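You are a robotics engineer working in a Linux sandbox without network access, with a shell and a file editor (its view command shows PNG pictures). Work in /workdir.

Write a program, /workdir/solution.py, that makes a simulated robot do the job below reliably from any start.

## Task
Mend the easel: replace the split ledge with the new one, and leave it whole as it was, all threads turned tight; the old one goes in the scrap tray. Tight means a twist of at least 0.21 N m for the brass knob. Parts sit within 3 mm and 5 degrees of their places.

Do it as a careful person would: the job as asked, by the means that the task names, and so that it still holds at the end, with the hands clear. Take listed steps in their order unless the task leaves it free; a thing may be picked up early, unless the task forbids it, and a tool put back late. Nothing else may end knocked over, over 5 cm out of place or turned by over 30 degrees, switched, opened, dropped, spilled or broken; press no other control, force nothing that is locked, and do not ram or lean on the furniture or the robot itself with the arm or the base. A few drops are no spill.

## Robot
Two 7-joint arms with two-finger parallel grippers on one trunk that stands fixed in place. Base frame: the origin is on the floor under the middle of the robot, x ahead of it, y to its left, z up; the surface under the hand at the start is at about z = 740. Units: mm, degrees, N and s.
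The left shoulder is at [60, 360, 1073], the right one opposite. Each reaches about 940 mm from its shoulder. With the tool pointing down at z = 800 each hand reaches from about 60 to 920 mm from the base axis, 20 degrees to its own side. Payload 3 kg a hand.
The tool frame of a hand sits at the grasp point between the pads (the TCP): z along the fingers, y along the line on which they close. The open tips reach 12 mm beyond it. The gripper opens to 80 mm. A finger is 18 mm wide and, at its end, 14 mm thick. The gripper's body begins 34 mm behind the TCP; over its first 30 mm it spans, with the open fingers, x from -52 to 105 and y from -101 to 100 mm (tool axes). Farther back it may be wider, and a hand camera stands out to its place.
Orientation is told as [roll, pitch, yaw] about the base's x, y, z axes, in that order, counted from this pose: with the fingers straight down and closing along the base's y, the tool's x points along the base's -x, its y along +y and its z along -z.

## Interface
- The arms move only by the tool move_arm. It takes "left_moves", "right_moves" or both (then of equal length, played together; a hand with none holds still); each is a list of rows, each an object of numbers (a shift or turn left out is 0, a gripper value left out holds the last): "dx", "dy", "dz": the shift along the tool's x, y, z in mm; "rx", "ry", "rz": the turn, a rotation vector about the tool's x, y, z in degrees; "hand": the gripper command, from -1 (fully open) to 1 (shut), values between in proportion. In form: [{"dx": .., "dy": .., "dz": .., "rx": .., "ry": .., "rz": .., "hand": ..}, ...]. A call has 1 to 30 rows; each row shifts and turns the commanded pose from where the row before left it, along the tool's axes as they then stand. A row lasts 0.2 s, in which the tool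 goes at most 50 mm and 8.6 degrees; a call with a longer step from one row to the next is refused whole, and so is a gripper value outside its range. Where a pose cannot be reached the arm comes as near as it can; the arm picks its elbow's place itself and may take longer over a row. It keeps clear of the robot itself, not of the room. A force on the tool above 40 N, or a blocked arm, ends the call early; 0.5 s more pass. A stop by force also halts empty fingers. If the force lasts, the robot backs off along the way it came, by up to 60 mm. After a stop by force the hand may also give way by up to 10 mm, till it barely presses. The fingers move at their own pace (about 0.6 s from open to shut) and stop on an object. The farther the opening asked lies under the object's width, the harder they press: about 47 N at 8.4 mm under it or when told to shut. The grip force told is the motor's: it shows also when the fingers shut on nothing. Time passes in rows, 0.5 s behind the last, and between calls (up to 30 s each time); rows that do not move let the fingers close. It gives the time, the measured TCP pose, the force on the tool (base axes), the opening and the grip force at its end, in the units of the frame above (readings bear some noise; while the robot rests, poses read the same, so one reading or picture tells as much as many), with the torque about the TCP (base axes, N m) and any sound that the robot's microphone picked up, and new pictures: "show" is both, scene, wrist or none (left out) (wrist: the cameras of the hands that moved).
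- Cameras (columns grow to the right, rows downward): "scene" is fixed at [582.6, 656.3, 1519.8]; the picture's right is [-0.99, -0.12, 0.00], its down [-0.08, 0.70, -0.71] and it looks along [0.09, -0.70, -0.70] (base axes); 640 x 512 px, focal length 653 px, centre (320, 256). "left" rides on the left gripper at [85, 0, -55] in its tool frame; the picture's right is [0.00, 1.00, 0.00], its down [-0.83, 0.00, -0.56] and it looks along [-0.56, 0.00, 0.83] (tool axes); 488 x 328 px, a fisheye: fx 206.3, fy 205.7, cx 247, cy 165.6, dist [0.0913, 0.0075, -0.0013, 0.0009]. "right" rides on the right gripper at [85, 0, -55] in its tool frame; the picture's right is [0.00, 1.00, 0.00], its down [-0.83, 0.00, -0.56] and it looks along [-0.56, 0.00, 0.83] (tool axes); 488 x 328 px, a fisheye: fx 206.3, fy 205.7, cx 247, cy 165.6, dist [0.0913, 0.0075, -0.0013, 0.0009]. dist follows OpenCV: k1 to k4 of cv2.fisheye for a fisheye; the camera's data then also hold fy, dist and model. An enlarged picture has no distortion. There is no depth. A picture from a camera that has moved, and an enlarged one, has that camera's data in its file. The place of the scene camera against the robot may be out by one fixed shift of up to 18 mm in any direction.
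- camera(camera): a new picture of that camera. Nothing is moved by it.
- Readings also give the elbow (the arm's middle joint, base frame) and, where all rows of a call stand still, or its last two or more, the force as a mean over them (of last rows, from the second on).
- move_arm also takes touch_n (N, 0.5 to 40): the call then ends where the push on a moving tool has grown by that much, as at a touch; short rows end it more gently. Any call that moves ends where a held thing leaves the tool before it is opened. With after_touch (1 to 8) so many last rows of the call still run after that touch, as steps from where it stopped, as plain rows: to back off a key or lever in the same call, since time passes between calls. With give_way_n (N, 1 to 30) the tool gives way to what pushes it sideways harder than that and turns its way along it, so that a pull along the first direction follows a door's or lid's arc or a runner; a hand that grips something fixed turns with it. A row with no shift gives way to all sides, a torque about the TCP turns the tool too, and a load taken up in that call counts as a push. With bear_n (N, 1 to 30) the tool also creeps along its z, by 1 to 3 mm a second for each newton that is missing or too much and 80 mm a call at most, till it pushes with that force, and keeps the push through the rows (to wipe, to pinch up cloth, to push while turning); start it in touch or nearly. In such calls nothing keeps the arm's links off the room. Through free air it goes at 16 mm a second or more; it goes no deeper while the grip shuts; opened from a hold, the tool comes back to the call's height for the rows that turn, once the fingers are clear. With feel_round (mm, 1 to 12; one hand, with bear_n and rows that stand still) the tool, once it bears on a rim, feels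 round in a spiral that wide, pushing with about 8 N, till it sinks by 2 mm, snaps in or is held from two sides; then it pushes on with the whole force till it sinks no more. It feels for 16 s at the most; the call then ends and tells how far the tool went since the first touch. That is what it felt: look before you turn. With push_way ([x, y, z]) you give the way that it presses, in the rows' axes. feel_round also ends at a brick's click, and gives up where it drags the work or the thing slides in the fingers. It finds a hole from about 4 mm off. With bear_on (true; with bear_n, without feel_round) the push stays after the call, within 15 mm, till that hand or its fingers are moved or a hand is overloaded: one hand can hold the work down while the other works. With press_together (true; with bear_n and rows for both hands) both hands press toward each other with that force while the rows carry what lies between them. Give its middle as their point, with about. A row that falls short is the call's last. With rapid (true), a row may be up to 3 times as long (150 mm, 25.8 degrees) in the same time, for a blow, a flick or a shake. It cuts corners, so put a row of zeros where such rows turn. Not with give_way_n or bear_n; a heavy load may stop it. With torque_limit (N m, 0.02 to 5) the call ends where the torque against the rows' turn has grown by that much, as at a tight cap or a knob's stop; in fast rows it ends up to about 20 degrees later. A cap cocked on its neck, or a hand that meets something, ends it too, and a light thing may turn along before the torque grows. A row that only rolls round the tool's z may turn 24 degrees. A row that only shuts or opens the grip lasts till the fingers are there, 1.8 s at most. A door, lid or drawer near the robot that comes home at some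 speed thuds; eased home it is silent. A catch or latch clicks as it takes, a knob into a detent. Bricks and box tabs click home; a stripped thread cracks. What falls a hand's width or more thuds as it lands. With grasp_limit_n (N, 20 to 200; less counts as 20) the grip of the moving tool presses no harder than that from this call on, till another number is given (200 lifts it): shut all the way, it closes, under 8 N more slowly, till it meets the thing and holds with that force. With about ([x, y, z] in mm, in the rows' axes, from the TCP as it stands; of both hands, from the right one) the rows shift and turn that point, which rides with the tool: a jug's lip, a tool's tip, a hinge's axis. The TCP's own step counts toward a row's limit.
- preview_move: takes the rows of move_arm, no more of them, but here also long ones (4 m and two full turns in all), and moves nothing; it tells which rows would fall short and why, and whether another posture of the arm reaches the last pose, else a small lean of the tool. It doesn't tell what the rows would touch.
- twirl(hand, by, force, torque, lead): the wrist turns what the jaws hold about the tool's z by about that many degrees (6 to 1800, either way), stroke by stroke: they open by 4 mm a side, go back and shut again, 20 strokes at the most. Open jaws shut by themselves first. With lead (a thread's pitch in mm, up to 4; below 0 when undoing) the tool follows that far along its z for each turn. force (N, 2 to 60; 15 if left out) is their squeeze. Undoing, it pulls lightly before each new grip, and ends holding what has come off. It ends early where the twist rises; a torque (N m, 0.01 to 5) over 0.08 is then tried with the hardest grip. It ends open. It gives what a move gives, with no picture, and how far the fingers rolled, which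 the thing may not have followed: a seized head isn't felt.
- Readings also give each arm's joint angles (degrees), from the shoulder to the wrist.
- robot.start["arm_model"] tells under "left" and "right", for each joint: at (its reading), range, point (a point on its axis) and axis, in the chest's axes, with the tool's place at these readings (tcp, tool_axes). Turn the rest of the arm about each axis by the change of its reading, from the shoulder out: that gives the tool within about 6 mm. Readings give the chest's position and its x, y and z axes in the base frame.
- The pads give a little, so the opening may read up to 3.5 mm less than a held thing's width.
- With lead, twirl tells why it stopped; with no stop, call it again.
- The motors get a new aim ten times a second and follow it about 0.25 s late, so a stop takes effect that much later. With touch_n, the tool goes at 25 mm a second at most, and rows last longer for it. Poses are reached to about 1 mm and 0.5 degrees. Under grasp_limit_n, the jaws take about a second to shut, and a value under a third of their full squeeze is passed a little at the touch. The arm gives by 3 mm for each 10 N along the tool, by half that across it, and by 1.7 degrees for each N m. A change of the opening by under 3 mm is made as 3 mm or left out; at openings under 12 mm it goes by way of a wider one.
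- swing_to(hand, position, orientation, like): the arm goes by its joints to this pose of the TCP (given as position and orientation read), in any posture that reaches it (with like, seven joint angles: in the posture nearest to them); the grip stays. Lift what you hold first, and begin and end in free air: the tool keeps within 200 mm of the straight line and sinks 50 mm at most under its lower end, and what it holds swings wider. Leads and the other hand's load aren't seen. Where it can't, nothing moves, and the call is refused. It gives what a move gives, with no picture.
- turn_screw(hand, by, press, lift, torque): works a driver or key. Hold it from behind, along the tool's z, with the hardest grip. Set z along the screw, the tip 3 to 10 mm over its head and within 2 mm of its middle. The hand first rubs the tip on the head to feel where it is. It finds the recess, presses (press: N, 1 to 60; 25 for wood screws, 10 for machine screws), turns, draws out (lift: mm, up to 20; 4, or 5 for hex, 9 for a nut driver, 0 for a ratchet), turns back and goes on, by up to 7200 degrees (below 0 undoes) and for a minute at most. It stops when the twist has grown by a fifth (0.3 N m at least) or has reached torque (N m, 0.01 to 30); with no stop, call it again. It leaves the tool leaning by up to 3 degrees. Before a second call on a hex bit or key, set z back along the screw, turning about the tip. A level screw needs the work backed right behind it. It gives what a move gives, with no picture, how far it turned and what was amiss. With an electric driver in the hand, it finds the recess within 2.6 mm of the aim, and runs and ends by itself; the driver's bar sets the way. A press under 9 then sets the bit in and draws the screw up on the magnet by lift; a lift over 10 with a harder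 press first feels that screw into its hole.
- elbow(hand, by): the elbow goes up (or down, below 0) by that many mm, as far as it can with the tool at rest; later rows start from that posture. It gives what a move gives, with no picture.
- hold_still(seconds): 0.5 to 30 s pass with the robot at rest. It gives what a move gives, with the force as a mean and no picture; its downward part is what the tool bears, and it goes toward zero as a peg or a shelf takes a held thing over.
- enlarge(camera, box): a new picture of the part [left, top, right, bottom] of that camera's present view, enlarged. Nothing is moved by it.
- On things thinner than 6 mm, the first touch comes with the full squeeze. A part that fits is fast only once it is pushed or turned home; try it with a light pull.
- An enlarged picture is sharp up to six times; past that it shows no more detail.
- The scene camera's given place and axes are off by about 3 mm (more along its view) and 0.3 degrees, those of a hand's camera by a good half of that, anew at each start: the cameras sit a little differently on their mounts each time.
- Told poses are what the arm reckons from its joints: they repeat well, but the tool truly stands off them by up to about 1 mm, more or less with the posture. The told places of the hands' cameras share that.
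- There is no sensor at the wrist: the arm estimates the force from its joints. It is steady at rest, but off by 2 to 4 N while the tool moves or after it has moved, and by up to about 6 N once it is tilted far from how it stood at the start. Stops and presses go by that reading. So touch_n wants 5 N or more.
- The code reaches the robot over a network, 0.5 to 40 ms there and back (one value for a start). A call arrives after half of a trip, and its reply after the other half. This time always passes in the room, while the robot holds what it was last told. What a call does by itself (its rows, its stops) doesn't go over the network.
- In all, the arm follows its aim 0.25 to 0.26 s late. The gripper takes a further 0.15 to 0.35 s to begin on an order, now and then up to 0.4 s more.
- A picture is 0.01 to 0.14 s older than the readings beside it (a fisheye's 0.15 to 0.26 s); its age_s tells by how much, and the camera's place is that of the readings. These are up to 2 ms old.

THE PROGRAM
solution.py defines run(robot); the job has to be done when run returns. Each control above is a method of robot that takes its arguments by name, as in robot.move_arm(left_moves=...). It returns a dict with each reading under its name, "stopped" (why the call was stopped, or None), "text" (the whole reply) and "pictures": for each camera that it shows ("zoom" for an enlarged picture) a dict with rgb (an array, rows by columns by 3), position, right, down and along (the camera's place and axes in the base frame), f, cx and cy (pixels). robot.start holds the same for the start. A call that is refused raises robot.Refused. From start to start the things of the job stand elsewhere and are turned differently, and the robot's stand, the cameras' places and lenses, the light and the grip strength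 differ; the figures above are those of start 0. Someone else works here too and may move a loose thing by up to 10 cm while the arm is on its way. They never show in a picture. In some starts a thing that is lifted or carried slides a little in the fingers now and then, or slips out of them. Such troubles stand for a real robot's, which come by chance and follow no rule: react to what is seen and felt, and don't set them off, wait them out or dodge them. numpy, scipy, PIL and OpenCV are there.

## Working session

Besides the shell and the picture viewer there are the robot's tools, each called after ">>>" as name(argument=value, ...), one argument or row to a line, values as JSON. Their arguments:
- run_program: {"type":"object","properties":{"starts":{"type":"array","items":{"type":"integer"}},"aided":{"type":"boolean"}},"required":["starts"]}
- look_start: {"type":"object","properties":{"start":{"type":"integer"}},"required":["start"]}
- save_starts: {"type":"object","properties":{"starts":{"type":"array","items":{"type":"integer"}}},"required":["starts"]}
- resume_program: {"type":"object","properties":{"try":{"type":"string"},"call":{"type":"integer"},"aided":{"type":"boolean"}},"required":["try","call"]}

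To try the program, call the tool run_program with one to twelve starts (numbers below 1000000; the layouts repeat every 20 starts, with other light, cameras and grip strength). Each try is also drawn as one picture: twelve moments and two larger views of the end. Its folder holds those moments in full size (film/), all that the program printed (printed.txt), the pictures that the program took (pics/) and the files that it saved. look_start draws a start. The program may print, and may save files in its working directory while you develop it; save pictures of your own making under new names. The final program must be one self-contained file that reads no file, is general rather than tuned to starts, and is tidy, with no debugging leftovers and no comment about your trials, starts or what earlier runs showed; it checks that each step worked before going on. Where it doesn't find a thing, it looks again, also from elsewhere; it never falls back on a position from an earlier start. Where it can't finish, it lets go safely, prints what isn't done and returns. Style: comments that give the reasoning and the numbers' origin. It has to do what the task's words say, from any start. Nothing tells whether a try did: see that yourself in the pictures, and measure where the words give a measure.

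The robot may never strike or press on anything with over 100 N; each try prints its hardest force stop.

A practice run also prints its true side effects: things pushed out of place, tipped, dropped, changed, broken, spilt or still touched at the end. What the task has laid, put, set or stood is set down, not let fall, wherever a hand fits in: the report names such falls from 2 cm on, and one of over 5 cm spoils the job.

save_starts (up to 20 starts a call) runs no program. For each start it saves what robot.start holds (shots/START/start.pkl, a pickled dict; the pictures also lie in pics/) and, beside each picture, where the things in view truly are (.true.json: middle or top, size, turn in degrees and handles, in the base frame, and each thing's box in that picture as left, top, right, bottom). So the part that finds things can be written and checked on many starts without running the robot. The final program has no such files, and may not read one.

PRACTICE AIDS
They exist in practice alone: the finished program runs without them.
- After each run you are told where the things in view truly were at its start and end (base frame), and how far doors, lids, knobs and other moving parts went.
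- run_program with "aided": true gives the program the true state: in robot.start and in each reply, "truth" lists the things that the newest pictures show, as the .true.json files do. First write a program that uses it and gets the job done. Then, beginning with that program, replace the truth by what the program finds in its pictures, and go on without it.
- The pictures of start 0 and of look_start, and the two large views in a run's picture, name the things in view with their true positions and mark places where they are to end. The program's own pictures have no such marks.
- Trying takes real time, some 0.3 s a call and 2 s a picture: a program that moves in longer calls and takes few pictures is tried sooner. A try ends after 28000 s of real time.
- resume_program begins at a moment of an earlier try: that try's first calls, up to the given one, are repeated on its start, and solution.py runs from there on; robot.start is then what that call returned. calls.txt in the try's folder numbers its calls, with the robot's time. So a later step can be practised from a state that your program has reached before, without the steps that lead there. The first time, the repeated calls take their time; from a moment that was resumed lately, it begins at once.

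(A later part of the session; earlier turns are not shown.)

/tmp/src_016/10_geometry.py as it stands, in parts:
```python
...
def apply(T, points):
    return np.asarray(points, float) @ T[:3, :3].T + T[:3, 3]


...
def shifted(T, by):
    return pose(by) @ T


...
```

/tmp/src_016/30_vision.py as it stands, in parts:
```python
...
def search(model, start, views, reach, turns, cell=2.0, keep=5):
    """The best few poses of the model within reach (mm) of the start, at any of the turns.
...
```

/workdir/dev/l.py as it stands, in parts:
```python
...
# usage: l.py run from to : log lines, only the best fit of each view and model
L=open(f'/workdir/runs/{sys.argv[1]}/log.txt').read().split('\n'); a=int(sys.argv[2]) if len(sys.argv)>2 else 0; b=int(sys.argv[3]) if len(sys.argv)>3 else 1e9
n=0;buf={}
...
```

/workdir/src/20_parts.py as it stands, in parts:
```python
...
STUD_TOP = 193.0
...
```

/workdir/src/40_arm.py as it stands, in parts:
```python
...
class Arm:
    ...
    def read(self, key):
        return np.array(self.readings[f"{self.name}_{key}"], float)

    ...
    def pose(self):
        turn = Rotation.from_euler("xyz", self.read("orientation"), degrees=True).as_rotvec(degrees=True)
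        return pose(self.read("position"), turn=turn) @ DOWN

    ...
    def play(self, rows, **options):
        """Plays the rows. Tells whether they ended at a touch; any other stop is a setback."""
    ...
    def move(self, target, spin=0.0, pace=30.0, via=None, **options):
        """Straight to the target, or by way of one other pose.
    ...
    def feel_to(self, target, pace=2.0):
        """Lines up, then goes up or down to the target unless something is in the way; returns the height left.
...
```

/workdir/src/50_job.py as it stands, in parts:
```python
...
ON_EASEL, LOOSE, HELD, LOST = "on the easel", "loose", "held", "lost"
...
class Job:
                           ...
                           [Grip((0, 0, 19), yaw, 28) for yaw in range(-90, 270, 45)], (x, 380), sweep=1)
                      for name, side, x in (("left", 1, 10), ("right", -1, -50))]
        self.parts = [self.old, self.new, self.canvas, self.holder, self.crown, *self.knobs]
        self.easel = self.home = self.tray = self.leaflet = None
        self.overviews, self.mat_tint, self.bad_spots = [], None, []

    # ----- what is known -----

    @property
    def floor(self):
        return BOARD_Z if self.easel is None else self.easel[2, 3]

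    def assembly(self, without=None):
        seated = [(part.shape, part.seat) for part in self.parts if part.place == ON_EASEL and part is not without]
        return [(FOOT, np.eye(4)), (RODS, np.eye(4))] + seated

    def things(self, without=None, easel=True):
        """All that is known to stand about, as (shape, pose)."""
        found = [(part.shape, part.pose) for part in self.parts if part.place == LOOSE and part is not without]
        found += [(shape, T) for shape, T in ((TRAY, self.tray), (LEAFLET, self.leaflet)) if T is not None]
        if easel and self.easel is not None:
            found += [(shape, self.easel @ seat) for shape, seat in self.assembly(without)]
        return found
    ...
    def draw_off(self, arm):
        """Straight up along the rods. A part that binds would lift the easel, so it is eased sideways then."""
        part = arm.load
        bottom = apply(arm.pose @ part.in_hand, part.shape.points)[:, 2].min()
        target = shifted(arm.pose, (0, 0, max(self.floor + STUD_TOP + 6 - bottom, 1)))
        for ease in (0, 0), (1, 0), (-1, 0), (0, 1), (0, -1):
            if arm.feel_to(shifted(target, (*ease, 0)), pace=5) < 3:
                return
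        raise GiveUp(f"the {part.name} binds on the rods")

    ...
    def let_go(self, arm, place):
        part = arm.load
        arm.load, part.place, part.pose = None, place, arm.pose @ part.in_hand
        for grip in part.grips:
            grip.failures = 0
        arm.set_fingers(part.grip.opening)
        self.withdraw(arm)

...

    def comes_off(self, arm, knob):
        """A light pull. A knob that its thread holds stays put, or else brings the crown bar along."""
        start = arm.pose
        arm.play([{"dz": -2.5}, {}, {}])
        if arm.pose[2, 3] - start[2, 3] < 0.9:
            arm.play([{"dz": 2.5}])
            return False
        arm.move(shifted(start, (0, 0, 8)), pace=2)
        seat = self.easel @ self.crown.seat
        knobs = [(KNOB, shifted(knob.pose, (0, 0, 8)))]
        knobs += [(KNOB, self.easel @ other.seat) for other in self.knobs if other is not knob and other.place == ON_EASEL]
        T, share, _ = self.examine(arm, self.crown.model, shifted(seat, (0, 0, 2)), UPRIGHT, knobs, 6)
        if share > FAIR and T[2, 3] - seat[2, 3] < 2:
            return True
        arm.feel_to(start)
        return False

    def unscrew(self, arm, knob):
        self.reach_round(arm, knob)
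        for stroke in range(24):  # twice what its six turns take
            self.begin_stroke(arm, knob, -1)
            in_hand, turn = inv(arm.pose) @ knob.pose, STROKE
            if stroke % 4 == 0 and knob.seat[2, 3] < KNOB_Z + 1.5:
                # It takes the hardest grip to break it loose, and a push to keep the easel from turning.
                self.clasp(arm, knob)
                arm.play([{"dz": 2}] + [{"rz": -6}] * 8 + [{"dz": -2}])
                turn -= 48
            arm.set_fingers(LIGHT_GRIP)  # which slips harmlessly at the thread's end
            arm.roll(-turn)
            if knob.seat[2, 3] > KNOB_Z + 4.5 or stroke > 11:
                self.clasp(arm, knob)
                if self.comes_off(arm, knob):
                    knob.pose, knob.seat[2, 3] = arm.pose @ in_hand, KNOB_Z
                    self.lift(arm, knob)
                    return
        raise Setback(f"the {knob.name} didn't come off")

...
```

>>> run_program(
  starts=[5,2,11],
  aided=true,
)

```text
start 5: the program crashed; ended at 253 s after 142 calls; force stops 5, the hardest at 51 N; side effects: easel foot was pushed out of place; easel knob0 is still touched; picture: runs/020_start5/film.png
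truly, at the start (base frame, mm): new ledge middle [564.0, 201.0, 760.0], turned 45.0 degrees; little canvas middle [453.0, -15.0, 844.0], turned -90.0 degrees; canvas holder middle [461.0, -15.0, 892.0], turned -90.0 degrees; crown bar middle [472.0, -15.0, 927.0], turned -90.0 degrees; brass knob middle [472.0, 40.0, 945.0], turned -90.0 degrees; brass knob middle [472.0, -70.0, 945.0], turned -90.0 degrees; split ledge middle [461.0, -15.0, 796.0], turned -90.0 degrees; easel scrap top [367.0, -250.0, 753.0], turned -90.0 degrees
truly, at the end (base frame, mm): new ledge middle [564.0, 201.0, 760.0], turned 45.0 degrees; little canvas middle [516.0, 375.0, 855.0], turned 89.0 degrees; canvas holder middle [508.0, 384.0, 903.0], turned 89.0 degrees; crown bar middle [497.0, 391.0, 937.0], turned 89.0 degrees; brass knob middle [496.0, 342.0, 972.0], turned 118.0 degrees; brass knob middle [498.0, 448.0, 943.0], turned 89.0 degrees; split ledge middle [507.0, 364.0, 809.0], turned 89.0 degrees; easel scrap top [367.0, -250.0, 753.0], turned -90.0 degrees; scrap tray middle [367.0, -250.0, 763.0], turned -90.0 degrees; easel foot middle [501.0, 373.0, 857.0], turned 89.0 degrees; repair job board middle [427.0, -15.0, 744.0], turned -90.0 degrees; yellow shirt middle [724.0, 509.0, 776.0], its own corners (two of the hem, then the upper outer ends) [[619.0, 494.0, 746.0], [708.0, 469.0, 746.0], [793.0, 448.0, 752.0], [653.0, 565.0, 745.0]], the middle of its top edge [825.0, 559.0, 752.0], 21% lying open; shirt tray middle [722.0, 505.0, 785.0], turned -90.0 degrees
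nd): the force on the tool passed its limit at 45 N (the readings are from after the stop); the commanded pose is now the measured one.
Trying again: the left arm stopped: stopped in row 2 (left hand): the force on the tool passed its limit at 45 N (the readings are from after the stop); the commanded pose is now the measured one.
Trying again: the left arm stopped: stopped in row 3 (left hand): the force on the tool passed its limit at 40 N (the readings are from after the stop); the commanded pose is now the measured one.
real 339 cpu 43 calls 142
Traceback (most recent call last):
  File "solution.py", line 1412, in run
    try: _run0(robot)
         ~~~~~^^^^^^^
  File "solution.py", line 1355, in run
    Job(robot).do()
    ~~~~~~~~~~~~~^^
  File "solution.py", line 1451, in do
    for k in self.knobs: self.persist(self.take_off, k)
                         ~~~~~~~~~~~~^^^^^^^^^^^^^^^^^^
  File "solution.py", line 1320, in persist
    return step(*parts)
  File "solution.py", line 1398, in _wrapped
    _S['ret'] = None; _S['ret'] = ret = f(self, *a, **k); return ret
                                        ~^^^^^^^^^^^^^^^
  File "solution.py", line 1208, in take_off
    self.park(arm)
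    ~~~~~~~~~^^^^^
  File "solution.py", line 1398, in _wrapped
    _S['ret'] = None; _S['ret'] = ret = f(self, *a, **k); return ret
                                        ~^^^^^^^^^^^^^^^
  File "solution.py", line 1112, in park
    self.set_down(arm, spot)
    ~~~~~~~~~~~~~^^^^^^^^^^^
  File "solution.py", line 1089, in set_down
    self.go(arm, T @ inv(part.in_hand))
    ~~~~~~~^^^^^^^^^^^^^^^^^^^^^^^^^^^^
  File "solution.py", line 759, in go
    arm.travel(target, self.obstacles())
    ~~~~~~~~~~^^^^^^^^^^^^^^^^^^^^^^^^^^
  File "solution.py", line 615, in travel
    self.move(at_height(target, max(over, end)), spin)
    ~~~~~~~~~^^^^^^^^^^^^^^^^^^^^^^^^^^^^^^^^^^^^^^^^^
  File "solution.py", line 544, in move
    touched = self.play(rows + [{}], **options)
  File "solution.py", line 531, in play
    raise Setback(f"the {self.name} arm stopped: {stop}")
<run_path>.Setback: the left arm stopped: stopped in row 2 (left hand): the force on the tool passed its limit at 43 N (the readings are from after the stop); the commanded pose is now the measured one

start 2: the program crashed; ended at 229 s after 135 calls; force stops 5, the hardest at 57 N; side effects: easel foot was pushed out of place; picture: runs/020_start2/film.png
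truly, at the start (base frame, mm): new ledge middle [582.0, 265.0, 760.0], turned -30.0 degrees; little canvas middle [552.0, 35.0, 844.0], turned -90.0 degrees; canvas holder middle [561.0, 35.0, 892.0], turned -90.0 degrees; crown bar middle [572.0, 35.0, 927.0], turned -90.0 degrees; brass knob middle [572.0, 90.0, 945.0], turned -90.0 degrees; brass knob middle [572.0, -20.0, 945.0], turned -90.0 degrees; split ledge middle [561.0, 35.0, 796.0], turned -90.0 degrees; easel scrap top [467.0, -200.0, 753.0], turned -90.0 degrees; scrap tray middle [467.0, -200.0, 763.0], turned -90.0 degrees; leaflet middle [868.0, -21.0, 873.0], turned -81.0 degrees
truly, at the end (base frame, mm): new ledge middle [582.0, 265.0, 760.0], turned -30.0 degrees; little canvas middle [595.0, 409.0, 844.0], turned 115.0 degrees; canvas holder middle [588.0, 407.0, 892.0], turned 116.0 degrees; crown bar middle [577.0, 402.0, 927.0], turned 116.0 degrees; brass knob middle [602.0, 353.0, 950.0], turned 8.0 degrees; brass knob middle [553.0, 451.0, 945.0], turned 117.0 degrees; split ledge middle [587.0, 406.0, 796.0], turned 116.0 degrees; easel scrap top [467.0, -200.0, 753.0], turned -90.0 degrees; scrap tray middle [467.0, -200.0, 763.0], turned -90.0 degrees; easel foot middle [582.0, 404.0, 845.0], turned 117.0 degrees; repair job board middle [527.0, 35.0, 744.0], turned -90.0 degrees; yellow shirt middle [824.0, 559.0, 776.0], its own corners (two of the hem, then the upper outer ends) [[718.0, 544.0, 746.0], [807.0, 519.0, 746.0], [893.0, 498.0, 752.0], [753.0, 615.0, 745.0]], the middle of its top edge [925.0, 610.0, 752.0], 21% lying open; shirt tray middle [822.0, 555.0, 785.0], turned -90.0 degrees
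gs are from after the stop); the commanded pose is now the measured one.
Trying again: the left arm stopped: stopped in row 3 (left hand): the force on the tool passed its limit at 56 N (the readings are from after the stop); the commanded pose is now the measured one.
Trying again: the left arm stopped: stopped in row 3 (left hand): the force on the tool passed its limit at 57 N (the readings are from after the stop); the commanded pose is now the measured one.
Trying again: the left arm stopped: stopped in row 3 (left hand): the force on the tool passed its limit at 42 N (the readings are from after the stop); the commanded pose is now the measured one.
real 304 cpu 42 calls 135
Traceback (most recent call last):
  File "solution.py", line 1412, in run
    try: _run0(robot)
         ~~~~~^^^^^^^
  File "solution.py", line 1355, in run
    Job(robot).do()
    ~~~~~~~~~~~~~^^
  File "solution.py", line 1451, in do
    for k in self.knobs: self.persist(self.take_off, k)
                         ~~~~~~~~~~~~^^^^^^^^^^^^^^^^^^
  File "solution.py", line 1320, in persist
    return step(*parts)
  File "solution.py", line 1398, in _wrapped
    _S['ret'] = None; _S['ret'] = ret = f(self, *a, **k); return ret
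                                        ~^^^^^^^^^^^^^^^
  File "solution.py", line 1208, in take_off
    self.park(arm)
    ~~~~~~~~~^^^^^
  File "solution.py", line 1398, in _wrapped
    _S['ret'] = None; _S['ret'] = ret = f(self, *a, **k); return ret
                                        ~^^^^^^^^^^^^^^^
  File "solution.py", line 1112, in park
    self.set_down(arm, spot)
    ~~~~~~~~~~~~~^^^^^^^^^^^
  File "solution.py", line 1089, in set_down
    self.go(arm, T @ inv(part.in_hand))
    ~~~~~~~^^^^^^^^^^^^^^^^^^^^^^^^^^^^
  File "solution.py", line 759, in go
    arm.travel(target, self.obstacles())
    ~~~~~~~~~~^^^^^^^^^^^^^^^^^^^^^^^^^^
  File "solution.py", line 615, in travel
    self.move(at_height(target, max(over, end)), spin)
    ~~~~~~~~~^^^^^^^^^^^^^^^^^^^^^^^^^^^^^^^^^^^^^^^^^
  File "solution.py", line 544, in move
    touched = self.play(rows + [{}], **options)
  File "solution.py", line 529, in play
    raise Setback(f"the {part.name} slipped out of the fingers")
<run_path>.Setback: the left knob slipped out of the fingers

start 11: the program crashed; ended at 276 s after 156 calls; force stops 0; side effects: easel knob0 is still touched; picture: runs/020_start11/film.png
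truly, at the start (base frame, mm): new ledge middle [741.0, 216.0, 760.0], turned 23.0 degrees; little canvas middle [703.0, 35.0, 844.0], turned -90.0 degrees; canvas holder middle [711.0, 35.0, 892.0], turned -90.0 degrees; crown bar middle [722.0, 35.0, 927.0], turned -90.0 degrees; brass knob middle [722.0, 90.0, 945.0], turned -90.0 degrees; brass knob middle [722.0, -20.0, 945.0], turned -90.0 degrees; split ledge middle [711.0, 35.0, 796.0], turned -90.0 degrees; easel scrap top [617.0, -200.0, 753.0], turned -90.0 degrees; scrap tray middle [617.0, -200.0, 763.0], turned -90.0 degrees
truly, at the end (base frame, mm): new ledge middle [742.0, 216.0, 760.0], turned 23.0 degrees; little canvas middle [715.0, 62.0, 852.0], turned -92.0 degrees; canvas holder middle [722.0, 58.0, 901.0], turned -92.0 degrees; crown bar middle [731.0, 55.0, 936.0], turned -92.0 degrees; brass knob middle [732.0, 107.0, 964.0], turned 65.0 degrees; brass knob middle [729.0, -2.0, 950.0], turned -92.0 degrees; split ledge middle [727.0, 65.0, 805.0], turned -92.0 degrees; easel scrap top [617.0, -200.0, 753.0], turned -90.0 degrees; scrap tray middle [617.0, -200.0, 763.0], turned -90.0 degrees; easel foot middle [730.0, 61.0, 855.0], turned -92.0 degrees; repair job board middle [677.0, 35.0, 744.0], turned -90.0 degrees; leaflet middle [1002.0, -6.0, 873.0], turned -78.0 degrees
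tray [ 619.04 -200.41  750.2 ] [0.   0.   0.42]
left knob v79 h 2.3 rise 0.0 5.6 F 4.2 0.5 -9.7 crown [-0.97  0.14  5.29] share 0.58 true [724.0, 36.0, 930.0]
Trying again: the left knob was no longer where it had been seen.
left knob v126 h 4.2 rise 0.0 6.2 F 0.2 -5.0 -12.0 crown [-1.86  0.19  6.75] share 0.51 true [726.0, 45.0, 931.0]
Trying again: the left knob was no longer where it had been seen.
left knob v149 h 5.1 rise 0.0 5.0 F 2.5 -0.9 -11.3 crown [3.57 3.58 1.75] share 0.65 true [731.0, 54.0, 930.0]
real 363 cpu 47 calls 156
Traceback (most recent call last):
  File "solution.py", line 1412, in run
    try: _run0(robot)
         ~~~~~^^^^^^^
  File "solution.py", line 1355, in run
    Job(robot).do()
    ~~~~~~~~~~~~~^^
  File "solution.py", line 1451, in do
    for k in self.knobs: self.persist(self.take_off, k)
                         ~~~~~~~~~~~~^^^^^^^^^^^^^^^^^^
  File "solution.py", line 1320, in persist
    return step(*parts)
  File "solution.py", line 1398, in _wrapped
    _S['ret'] = None; _S['ret'] = ret = f(self, *a, **k); return ret
                                        ~^^^^^^^^^^^^^^^
  File "solution.py", line 1205, in take_off
    self.unscrew(arm, part)
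    ~~~~~~~~~~~~^^^^^^^^^^^
  File "solution.py", line 1445, in unscrew
    self.lift(arm, knob)
    ~~~~~~~~~^^^^^^^^^^^
  File "solution.py", line 1049, in lift
    self.draw_off(arm)
    ~~~~~~~~~~~~~^^^^^
  File "solution.py", line 1060, in draw_off
    raise GiveUp(f"the {part.name} binds on the rods")
<run_path>.GiveUp: the left knob binds on the rods
```

```bash
cd /workdir && grep -h "knob v\|^tray" runs/020_start*/printed.txt; for r in runs/01[3-6]_start*; do grep -H "comes_off" $r/log.txt | sed 's/runs\///; s/\/log.txt//; s/take_off\/unscrew\///' | awk '{$3="";print}' | sed 's/  */ /g; s/\[ /[/g' | cut -c1-130; done | grep -c . ; python3 - <<'EOF'
import re,glob,numpy as np
for r in sorted(glob.glob('/workdir/runs/01[3-6]_start*')):
    L=[l for l in open(r+'/log.txt') if l.startswith('#') and ' look ' not in l]
    def g(l):
        m=re.search(r'\[([^\]]*)\] \[[^\]]*\] F\[([^\]]*)\]',l); return float(m[1].split()[2]), float(m[2].split()[2])
    out=[]
    for i,l in enumerate(L):
        if 'comes_off' in l and 'comes_off' not in L[i-1]:
            z0,f0=g(L[i-1]); s=f'[{f0:+.1f}|'
            j=i
            while j<len(L) and ('comes_off' in L[j] or 'draw_off' in L[j] or 'withdraw' in L[j]) and j<i+4:
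                z,f=g(L[j]); s+=f' {z-z0:.1f}:{f:+.1f}'; j+=1
            out.append(s+']')
    print(r[-11:],*out)
EOF
```

```text
tray [ 619.04 -200.41  750.2 ] [0.   0.   0.42]
left knob v79 h 2.3 rise 0.0 5.6 F 4.2 0.5 -9.7 crown [-0.97  0.14  5.29] share 0.58 true [724.0, 36.0, 930.0]
left knob v126 h 4.2 rise 0.0 6.2 F 0.2 -5.0 -12.0 crown [-1.86  0.19  6.75] share 0.51 true [726.0, 45.0, 931.0]
left knob v149 h 5.1 rise 0.0 5.0 F 2.5 -0.9 -11.3 crown [3.57 3.58 1.75] share 0.65 true [731.0, 54.0, 930.0]
tray [ 466.87 -202.81  749.5 ] [ 0.    0.   -0.09]
left knob v85 h 2.4 rise 0.0 6.2 F 2.1 -5.8 -13.8 crown [2.93 2.63 1.84] share 0.66 true [574.0, 36.0, 931.0]
left knob v127 h 4.6 rise 0.1 6.4 F -0.4 -5.9 -12.1 crown [3.39 2.48 1.27] share 0.59 true [576.0, 44.0, 931.0]
tray [ 365.93 -254.02  749.5 ] [ 0.   0.  -0.2]
left knob v86 h 2.1 rise 0.2 6.7 F -0.8 -7.5 -12.2 crown [1.89 0.91 1.3 ] share 0.89 true [472.0, -15.0, 931.0]
left knob v133 h 4.6 rise 0.1 6.6 F 1.1 -5.5 -12.8 crown [2.26 1.27 0.98] share 0.80 true [474.0, -4.0, 931.0]
172
013_start14
/013_start4
/013_start5
014_start14
/014_start4
/014_start5
/014_start8
015_start14 [+4.8| 0.1:-2.6 0.1:+3.7] [+2.5| 0.1:-5.1 0.2:-0.2] [+3.2| 0.1:-3.8 0.0:+2.2] [+1.0| 1.3:-0.5 10.4:-0.3 11.0:-0.2 25.0:+0.2] [+1.2| 0.4:-3.8 0.2:+1.2] [-0.1| 0.0:-4.8 -0.3:+0.3] [+1.7| 0.4:-2.5 0.0:+1.2] [+1.0| 0.3:-3.7 0.0:+1.1] [+1.2| 1.7:+0.2 10.4:+0.1 11.2:+0.2 24.8:-1.3]
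/015_start4 [+0.8| -0.1:-2.5 0.2:-2.9 0.3:-4.2 -0.1:+0.6] [+1.9| 0.1:-1.7 0.4:-2.8 0.8:-5.8 0.5:-1.4] [-0.3| 0.0:-3.9 1.0:-4.9 1.7:-4.8 0.7:-2.4] [-1.2| 0.1:-4.8 0.5:-4.9 0.8:-6.7 0.0:-1.3] [+0.2| 1.7:-1.4 10.6:-1.5 11.3:-1.5 23.9:-2.0] [+1.9| 0.0:-3.4 -0.1:+0.4] [-0.3| 0.0:-5.2 0.0:-0.2] [+3.2| 0.9:+0.5 10.8:-1.0 11.6:-1.4 24.3:-0.3]
/015_start5 [+0.6| 0.3:-4.2 0.1:+0.6] [+0.8| 0.0:-7.5 0.0:-2.0] [+3.0| 0.0:-3.4 0.0:+2.7] [+1.3| 0.0:-6.9 0.0:-1.3] [+0.2| 2.5:+0.7 9.9:+0.8 10.8:-0.2 25.3:-0.5] [+0.3| 0.0:-4.1 0.0:-0.1] [+3.8| 0.0:-2.6 0.0:+3.6] [-0.6| 0.1:-6.2 0.0:-0.7] [+2.4| 0.0:-4.1 0.0:-0.1] [-1.5| 1.8:-1.5 10.5:-1.3 11.4:-1.4 23.8:-1.3]
/015_start8 [+0.6| 0.1:-2.2 0.4:+0.5 1.3:-2.4 1.0:+1.3] [+3.3| 0.0:-2.1 0.0:+3.2] [+2.1| 0.0:-3.1 0.0:+2.0] [+0.9| 2.0:+0.5 10.6:-0.3 11.2:-0.4 24.0:-1.1] [+2.1| -0.1:-1.8 0.7:-2.9 0.7:-3.2 -0.1:+0.7] [+1.8| 0.0:-3.6 -0.2:-0.2] [+1.1| 0.1:-3.2 0.2:+0.0] [+0.6| 0.0:-4.0 0.0:+0.2] [+1.2| 1.9:-0.3 10.3:-0.4 11.2:+0.4 24.3:-0.3]
/016_start0 [-2.7| 0.9:-6.1 0.5:-2.1] [-1.5| 0.5:-6.1 0.1:-1.5] [-1.1| 2.7:-1.3 6.5:-2.3 10.1:-2.0 24.7:-3.2] [+0.8| 0.0:-6.6 0.0:-0.9] [+2.7| 1.1:-0.3 0.0:+2.1] [+0.2| 3.1:-1.8 6.2:-2.9 0.1:-0.4] [-1.1| 2.0:-1.0 5.9:-0.3 9.5:-1.1 24.0:-2.2]
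016_start14 [+1.3| 0.5:-5.5 -0.1:-0.6] [+2.3| 0.7:-2.2 -0.2:+2.6] [+3.8| 1.1:+1.0 0.0:+3.4] [+1.4| 1.5:+0.8 6.5:-1.4 10.5:+0.7 24.6:+0.8] [-0.8| 0.2:-5.8 0.0:-0.7] [+3.3| 0.0:-4.7 0.0:+2.1] [+2.6| 1.8:+1.8 5.9:+0.5 9.0:+1.1 24.8:+0.2]
/016_start2 [+2.5| 0.0:-5.5 0.0:-0.2] [+1.9| 0.1:-5.9 0.1:-0.8] [+0.2| 2.0:-2.6 5.8:-0.8 9.2:-2.2 23.9:-1.1] [-0.2| 0.5:-3.2 -0.2:+0.7] [+0.7| 0.6:-1.7 -0.1:+0.2] [+0.9| 0.4:-2.5 0.0:+0.4] [+0.7| 1.7:-1.9 5.6:-1.3 8.8:-1.6 23.9:-1.1]
/016_start4 [-0.2| 0.3:-4.0 -0.3:-0.4] [-1.3| 0.6:-5.8 0.0:-0.6] [-0.6| 0.1:-3.9 0.0:-0.8] [-0.3| 3.1:-0.8 6.4:+0.0 10.3:+0.3 25.2:+0.5] [+0.2| 0.0:-2.9 0.0:+0.2] [+2.0| 1.8:-0.9 5.5:-1.0 9.2:-1.7 23.8:-0.8]
/016_start5 [-0.8| 0.7:-5.0 0.2:-0.1] [+0.3| 0.8:-6.8 0.4:-0.8] [+0.6| 0.6:-6.1 0.5:+0.6] [+0.6| 3.0:+0.1 6.4:-0.5 9.7:-1.3 24.8:-1.6] [+0.5| 0.0:-5.1 0.0:+0.5] [+1.2| 0.0:-4.4 0.0:+1.1] [+2.4| 1.8:-1.0 6.2:-1.6 0.2:+1.2] [-0.4| 3.0:-2.7 7.1:-1.2 8.8:-1.7 24.5:-0.5]
/016_start7 [+1.4| 0.7:-3.6 0.3:+1.7] [+0.8| 0.8:-6.1 0.2:+1.1] [-0.4| 0.2:-4.4 0.0:-0.4] [+1.1| 1.3:-0.2 5.6:+0.4 9.1:-0.3 23.7:+0.9] [+2.4| 0.0:-2.3 -0.1:+2.9] [+5.3| 0.2:+0.0 -0.1:+4.1] [+0.6| 0.7:-3.3 -0.1:+0.7] [+1.5| 1.3:+0.0 5.5:-0.8 9.0:-1.1 24.0:-1.5]
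```

```bash
cd /workdir && python3 - <<'EOF'
def sub(path, old, new):
    s = open(path).read()
    assert s.count(old) == 1, (path, old, s.count(old))
    open(path, 'w').write(s.replace(old, new))
J = 'src/50_job.py'
s = open(J).read()
a = s.index('    def comes_off('); b = s.index('    def unscrew(')
s = s[:a] + '''    def comes_off(self, arm):
        """A light pull, at which a knob that its thread holds stays put; then a longer one, to weigh it."""
        start = arm.pose
        arm.play([{"dz": -2.5}, {}, {}])
        if arm.pose[2, 3] - start[2, 3] < 1.0:
            arm.play([{"dz": 2.5}])
            return False
        arm.move(shifted(start, (0, 0, 8)), pace=2)
        if not arm.laden:
            return True
        arm.feel_to(start)
        return False

''' + s[b:]
open(J, 'w').write(s)
sub(J, "self.comes_off(arm, knob)", "self.comes_off(arm)")
sub(J, '''        part = arm.load
        bottom = apply(arm.pose @ part.in_hand, part.shape.points)[:, 2].min()
        target = shifted(arm.pose, (0, 0, max(self.floor + STUD_TOP + 6 - bottom, 1)))
        for ease in (0, 0), (1, 0), (-1, 0), (0, 1), (0, -1):
            if arm.feel_to(shifted(target, (*ease, 0)), pace=5) < 3:
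                return
''', '''        part, start = arm.load, arm.pose
        bottom = apply(start @ part.in_hand, part.shape.points)[:, 2].min()
        target = shifted(start, (0, 0, max(self.floor + STUD_TOP + 6 - bottom, 1)))
        for ease in (0, 0), (1, 0), (-1, 0), (0, 1), (0, -1):
            left = arm.feel_to(shifted(target, (*ease, 0)), pace=5)
            if arm.laden:
                arm.feel_to(start, pace=5)
            elif left < 3:
                return
        self.let_go(arm, LOST)
''')
sub('src/40_arm.py', '''    @property
    def roll_now(self):''', '''    @property
    def laden(self):
        """Whether the easel hangs on the hand: it pulls with some 12 N, a single part with 1 N."""
        return self.read("ft_force")[2] < -6.5

    @property
    def roll_now(self):''')
EOF
dev/build.sh dev
```

```text
1419 solution.py
```

>>> run_program(
  starts=[2,15,19,10,18,1],
)

```text
start 2: the program ran to its end; ended at 1327 s after 851 calls; force stops 0; side effects: none; picture: runs/021_start2/film.png
truly, at the start (base frame, mm): new ledge middle [582.0, 265.0, 760.0], turned -30.0 degrees; little canvas middle [552.0, 35.0, 844.0], turned -90.0 degrees; canvas holder middle [561.0, 35.0, 892.0], turned -90.0 degrees; crown bar middle [572.0, 35.0, 927.0], turned -90.0 degrees; brass knob middle [572.0, 90.0, 945.0], turned -90.0 degrees; brass knob middle [572.0, -20.0, 945.0], turned -90.0 degrees; split ledge middle [561.0, 35.0, 796.0], turned -90.0 degrees; easel scrap top [467.0, -200.0, 753.0], turned -90.0 degrees; scrap tray middle [467.0, -200.0, 763.0], turned -90.0 degrees; leaflet middle [868.0, -21.0, 873.0], turned -81.0 degrees
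truly, at the end (base frame, mm): new ledge middle [564.0, 38.0, 796.0], turned -94.0 degrees; little canvas middle [556.0, 39.0, 844.0], turned -94.0 degrees; canvas holder middle [564.0, 39.0, 892.0], turned -93.0 degrees; crown bar middle [574.0, 36.0, 927.0], turned -94.0 degrees; brass knob middle [578.0, 92.0, 945.0], turned 131.0 degrees; brass knob middle [571.0, -18.0, 945.0], turned -44.0 degrees; split ledge middle [470.0, -200.0, 764.0], turned -90.0 degrees; easel scrap top [468.0, -200.0, 753.0], turned -90.0 degrees; scrap tray middle [468.0, -200.0, 763.0], turned -90.0 degrees; repair job board middle [528.0, 35.0, 744.0], turned -90.0 degrees; easel foot middle [569.0, 38.0, 845.0], turned -93.0 degrees; shirt tray middle [822.0, 555.0, 785.0], turned -90.0 degrees; yellow shirt middle [824.0, 559.0, 776.0], its own corners (two of the hem, then the upper outer ends) [[718.0, 544.0, 746.0], [807.0, 519.0, 746.0], [893.0, 498.0, 752.0], [753.0, 615.0, 745.0]], the middle of its top edge [925.0, 610.0, 752.0], 21% lying open
twist 0.05/-0.03(24) 0.28/0.07(24) 0.31/0.25(13)
twist
Trying again: the right knob was no longer where it had been seen.
twist 0.05/-0.01(24) 0.12/0.02(24) 0.37/0.30(12) 0.35/0.32(12)
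The easel is mended, and the split ledge lies in the scrap tray.
real 1717 cpu 110 calls 851

start 15: the program ran to its end; ended at 1310 s after 809 calls; force stops 0; side effects: none; picture: runs/021_start15/film.png
truly, at the start (base frame, mm): new ledge middle [588.0, 208.0, 760.0], turned -39.0 degrees; little canvas middle [553.0, 35.0, 844.0], turned -90.0 degrees; canvas holder middle [561.0, 35.0, 892.0], turned -90.0 degrees; crown bar middle [572.0, 35.0, 927.0], turned -90.0 degrees; brass knob middle [572.0, 90.0, 945.0], turned -90.0 degrees; brass knob middle [572.0, -20.0, 945.0], turned -90.0 degrees; split ledge middle [561.0, 35.0, 796.0], turned -90.0 degrees; easel scrap top [467.0, -200.0, 753.0], turned -90.0 degrees
truly, at the end (base frame, mm): new ledge middle [563.0, 33.0, 796.0], turned -93.0 degrees; little canvas middle [555.0, 32.0, 844.0], turned -93.0 degrees; canvas holder middle [562.0, 33.0, 892.0], turned -93.0 degrees; crown bar middle [573.0, 32.0, 927.0], turned -94.0 degrees; brass knob middle [576.0, 88.0, 945.0], turned 135.0 degrees; brass knob middle [570.0, -22.0, 945.0], turned -45.0 degrees; split ledge middle [471.0, -202.0, 764.0], turned -90.0 degrees; easel scrap top [467.0, -201.0, 753.0], turned -90.0 degrees; scrap tray middle [467.0, -201.0, 763.0], turned -90.0 degrees; easel foot middle [568.0, 33.0, 845.0], turned -93.0 degrees; repair job board middle [527.0, 34.0, 744.0], turned -90.0 degrees; shirt tray middle [822.0, 555.0, 785.0], turned -90.0 degrees; yellow shirt middle [824.0, 559.0, 776.0], its own corners (two of the hem, then the upper outer ends) [[719.0, 544.0, 746.0], [808.0, 519.0, 746.0], [893.0, 498.0, 752.0], [753.0, 615.0, 745.0]], the middle of its top edge [925.0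, 609.0, 752.0], 21% lying open
Trying again: the canvas holder stopped +33 mm from the height of its seat.
twist
Trying again: the left knob slipped out of the fingers.
twist 0.06/-0.00(24) 0.29/0.16(23) 0.35/0.26(18)
twist 0.25/0.08(22) 0.38/0.27(12)
The easel is mended, and the split ledge lies in the scrap tray.
real 1750 cpu 139 calls 809

start 19: the program ran to its end; ended at 1301 s after 825 calls; force stops 0; side effects: none; picture: runs/021_start19/film.png
truly, at the start (base frame, mm): new ledge middle [579.0, 217.0, 760.0], turned -30.0 degrees; little canvas middle [602.0, 35.0, 844.0], turned -90.0 degrees; canvas holder middle [611.0, 35.0, 892.0], turned -90.0 degrees; crown bar middle [622.0, 35.0, 927.0], turned -90.0 degrees; brass knob middle [622.0, 90.0, 945.0], turned -90.0 degrees; brass knob middle [622.0, -20.0, 945.0], turned -90.0 degrees; split ledge middle [611.0, 35.0, 796.0], turned -90.0 degrees; easel scrap top [517.0, -200.0, 753.0], turned -90.0 degrees; scrap tray middle [517.0, -200.0, 763.0], turned -90.0 degrees; leaflet middle [920.0, -52.0, 873.0], turned -103.0 degrees; easel foot middle [617.0, 35.0, 845.0], turned -90.0 degrees
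truly, at the end (base frame, mm): new ledge middle [612.0, 41.0, 796.0], turned -94.0 degrees; little canvas middle [605.0, 43.0, 844.0], turned -94.0 degrees; canvas holder middle [613.0, 41.0, 892.0], turned -94.0 degrees; crown bar middle [623.0, 39.0, 927.0], turned -94.0 degrees; brass knob middle [626.0, 95.0, 945.0], turned 125.0 degrees; brass knob middle [619.0, -15.0, 945.0], turned 129.0 degrees; split ledge middle [523.0, -200.0, 764.0], turned -90.0 degrees; easel scrap top [518.0, -199.0, 753.0], turned -90.0 degrees; scrap tray middle [518.0, -199.0, 763.0], turned -90.0 degrees; easel foot middle [618.0, 40.0, 845.0], turned -94.0 degrees; repair job board middle [577.0, 36.0, 744.0], turned -90.0 degrees; shirt tray middle [872.0, 555.0, 785.0], turned -90.0 degrees; yellow shirt middle [874.0, 559.0, 776.0], its own corners (two of the hem, then the upper outer ends) [[768.0, 544.0, 746.0], [857.0, 519.0, 746.0], [943.0, 498.0, 752.0], [803.0, 615.0, 745.0]], the middle of its top edge [975.0, 610.0, 752.0], 21% lying open; leaflet middle [920.0, -52.0, 873.0], turned -103.0 degrees
twist -0.03/-0.08(24) 0.24/0.06(24) 0.29/0.25(12)
twist 0.01/0.02(24) 0.10/0.04(24) 0.46/0.39(12) 0.41/0.35(12)
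The easel is mended, and the split ledge lies in the scrap tray.
real 1740 cpu 124 calls 825

start 10: the program ran to its end; ended at 1290 s after 826 calls; force stops 0; side effects: none; picture: runs/021_start10/film.png
truly, at the start (base frame, mm): new ledge middle [674.0, 201.0, 760.0], turned -80.0 degrees; little canvas middle [553.0, -15.0, 844.0], turned -90.0 degrees; canvas holder middle [561.0, -15.0, 892.0], turned -90.0 degrees; crown bar middle [572.0, -15.0, 927.0], turned -90.0 degrees; brass knob middle [572.0, 40.0, 945.0], turned -90.0 degrees; brass knob middle [572.0, -70.0, 945.0], turned -90.0 degrees; split ledge middle [561.0, -15.0, 796.0], turned -90.0 degrees; easel scrap top [467.0, -250.0, 753.0], turned -90.0 degrees; scrap tray middle [467.0, -250.0, 763.0], turned -90.0 degrees; easel foot middle [567.0, -15.0, 845.0], turned -90.0 degrees; repair job board middle [527.0, -15.0, 744.0], turned -90.0 degrees
truly, at the end (base frame, mm): new ledge middle [557.0, -13.0, 796.0], turned -98.0 degrees; little canvas middle [549.0, -12.0, 844.0], turned -98.0 degrees; canvas holder middle [556.0, -14.0, 892.0], turned -98.0 degrees; crown bar middle [567.0, -16.0, 927.0], turned -98.0 degrees; brass knob middle [575.0, 40.0, 945.0], turned 127.0 degrees; brass knob middle [560.0, -69.0, 945.0], turned 125.0 degrees; split ledge middle [470.0, -249.0, 764.0], turned -90.0 degrees; easel scrap top [467.0, -249.0, 753.0], turned -90.0 degrees; scrap tray middle [467.0, -249.0, 763.0], turned -90.0 degrees; easel foot middle [562.0, -14.0, 845.0], turned -98.0 degrees; repair job board middle [527.0, -14.0, 744.0], turned -90.0 degrees; shirt tray middle [822.0, 505.0, 785.0], turned -90.0 degrees; yellow shirt middle [824.0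, 509.0, 776.0], its own corners (two of the hem, then the upper outer ends) [[719.0, 494.0, 746.0], [807.0, 469.0, 746.0], [893.0, 448.0, 752.0], [753.0, 565.0, 745.0]], the middle of its top edge [925.0, 560.0, 752.0], 21% lying open
twist 0.15/0.07(24) 0.29/0.15(24) 0.37/0.30(12)
twist 0.35/0.09(24) 0.00/0.32(10)
Trying again: the left arm stopped: stopped in row 3 (left hand): the held thing left the tool; the commanded pose is now the measured one.
twist 0.48/0.43(12) 0.39/0.31(12)
The easel is mended, and the split ledge lies in the scrap tray.
real 1664 cpu 95 calls 826

start 18: the program ran to its end; ended at 1424 s after 888 calls; force stops 0; side effects: none; picture: runs/021_start18/film.png
truly, at the start (base frame, mm): new ledge middle [610.0, 190.0, 760.0], turned -20.0 degrees; little canvas middle [603.0, -15.0, 844.0], turned -90.0 degrees; canvas holder middle [611.0, -15.0, 892.0], turned -90.0 degrees; crown bar middle [622.0, -15.0, 927.0], turned -90.0 degrees; brass knob middle [622.0, 40.0, 945.0], turned -90.0 degrees; brass knob middle [622.0, -70.0, 945.0], turned -90.0 degrees; split ledge middle [611.0, -15.0, 796.0], turned -90.0 degrees; easel scrap top [517.0, -250.0, 753.0], turned -90.0 degrees; scrap tray middle [517.0, -250.0, 763.0], turned -90.0 degrees; easel foot middle [617.0, -15.0, 845.0], turned -90.0 degrees
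truly, at the end (base frame, mm): new ledge middle [619.0, -19.0, 796.0], turned -90.0 degrees; little canvas middle [610.0, -20.0, 844.0], turned -90.0 degrees; canvas holder middle [619.0, -18.0, 892.0], turned -90.0 degrees; crown bar middle [630.0, -17.0, 927.0], turned -90.0 degrees; brass knob middle [629.0, 37.0, 945.0], turned 130.0 degrees; brass knob middle [630.0, -73.0, 945.0], turned -46.0 degrees; split ledge middle [521.0, -251.0, 764.0], turned -90.0 degrees; easel scrap top [517.0, -251.0, 753.0], turned -90.0 degrees; scrap tray middle [517.0, -251.0, 763.0], turned -90.0 degrees; repair job board middle [578.0, -16.0, 744.0], turned -90.0 degrees; easel foot middle [625.0, -18.0, 845.0], turned -90.0 degrees; shirt tray middle [872.0, 505.0, 785.0], turned -90.0 degrees; yellow shirt middle [874.0, 509.0, 776.0], its own corners (two of the hem, then the upper outer ends) [[769.0, 494.0, 746.0], [858.0, 469.0, 746.0], [943.0, 448.0, 752.0], [803.0, 565.0, 745.0]], the middle of its top edge [975.0, 559.0, 752.0], 21% lying open
Trying again: the new ledge sat badly in the fingers.
twist -0.08/-0.08(24) 0.23/0.04(24) 0.40/0.36(12) 0.35/0.30(12)
twist 0.04/0.01(24) 0.16/0.02(24) 0.34/0.24(12) 0.48/0.37(12)
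The easel is mended, and the split ledge lies in the scrap tray.
real 1959 cpu 171 calls 888

start 1: the program ran to its end; ended at 1387 s after 876 calls; force stops 0; side effects: none; picture: runs/021_start1/film.png
truly, at the start (base frame, mm): new ledge middle [662.0, 224.0, 760.0], turned -8.0 degrees; little canvas middle [653.0, 35.0, 844.0], turned -90.0 degrees; canvas holder middle [661.0, 35.0, 892.0], turned -90.0 degrees; crown bar middle [672.0, 35.0, 927.0], turned -90.0 degrees; brass knob middle [672.0, 90.0, 945.0], turned -90.0 degrees; brass knob middle [672.0, -20.0, 945.0], turned -90.0 degrees; split ledge middle [661.0, 35.0, 796.0], turned -90.0 degrees; easel scrap top [567.0, -200.0, 753.0], turned -90.0 degrees; easel foot middle [667.0, 35.0, 845.0], turned -90.0 degrees; repair job board middle [627.0, 35.0, 744.0], turned -90.0 degrees
truly, at the end (base frame, mm): new ledge middle [659.0, 39.0, 796.0], turned -94.0 degrees; little canvas middle [651.0, 40.0, 844.0], turned -94.0 degrees; canvas holder middle [659.0, 39.0, 892.0], turned -94.0 degrees; crown bar middle [669.0, 37.0, 927.0], turned -94.0 degrees; brass knob middle [673.0, 92.0, 945.0], turned 122.0 degrees; brass knob middle [666.0, -17.0, 945.0], turned 128.0 degrees; split ledge middle [570.0, -198.0, 764.0], turned -90.0 degrees; easel scrap top [567.0, -198.0, 753.0], turned -90.0 degrees; scrap tray middle [567.0, -198.0, 763.0], turned -90.0 degrees; easel foot middle [665.0, 38.0, 845.0], turned -94.0 degrees; repair job board middle [627.0, 37.0, 744.0], turned -90.0 degrees; shirt tray middle [922.0, 555.0, 785.0], turned -90.0 degrees; yellow shirt middle [924.0, 559.0, 776.0], its own corners (two of the hem, then the upper outer ends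) [[819.0, 544.0, 746.0], [908.0, 519.0, 746.0], [993.0, 498.0, 752.0], [853.0, 615.0, 745.0]], the middle of its top edge [1025.0, 609.0, 752.0], 21% lying open; leaflet middle [970.0, -56.0, 873.0], turned -73.0 degrees
twist 0.00/-0.03(24) 0.36/0.07(24) 0.50/0.44(12)
twist 0.03/-0.01(24) 0.00/-0.07(24) 0.18/0.09(24) 0.25/0.21(24) 0.46/0.37(12)
The easel is mended, and the split ledge lies in the scrap tray.
real 1754 cpu 144 calls 876
```

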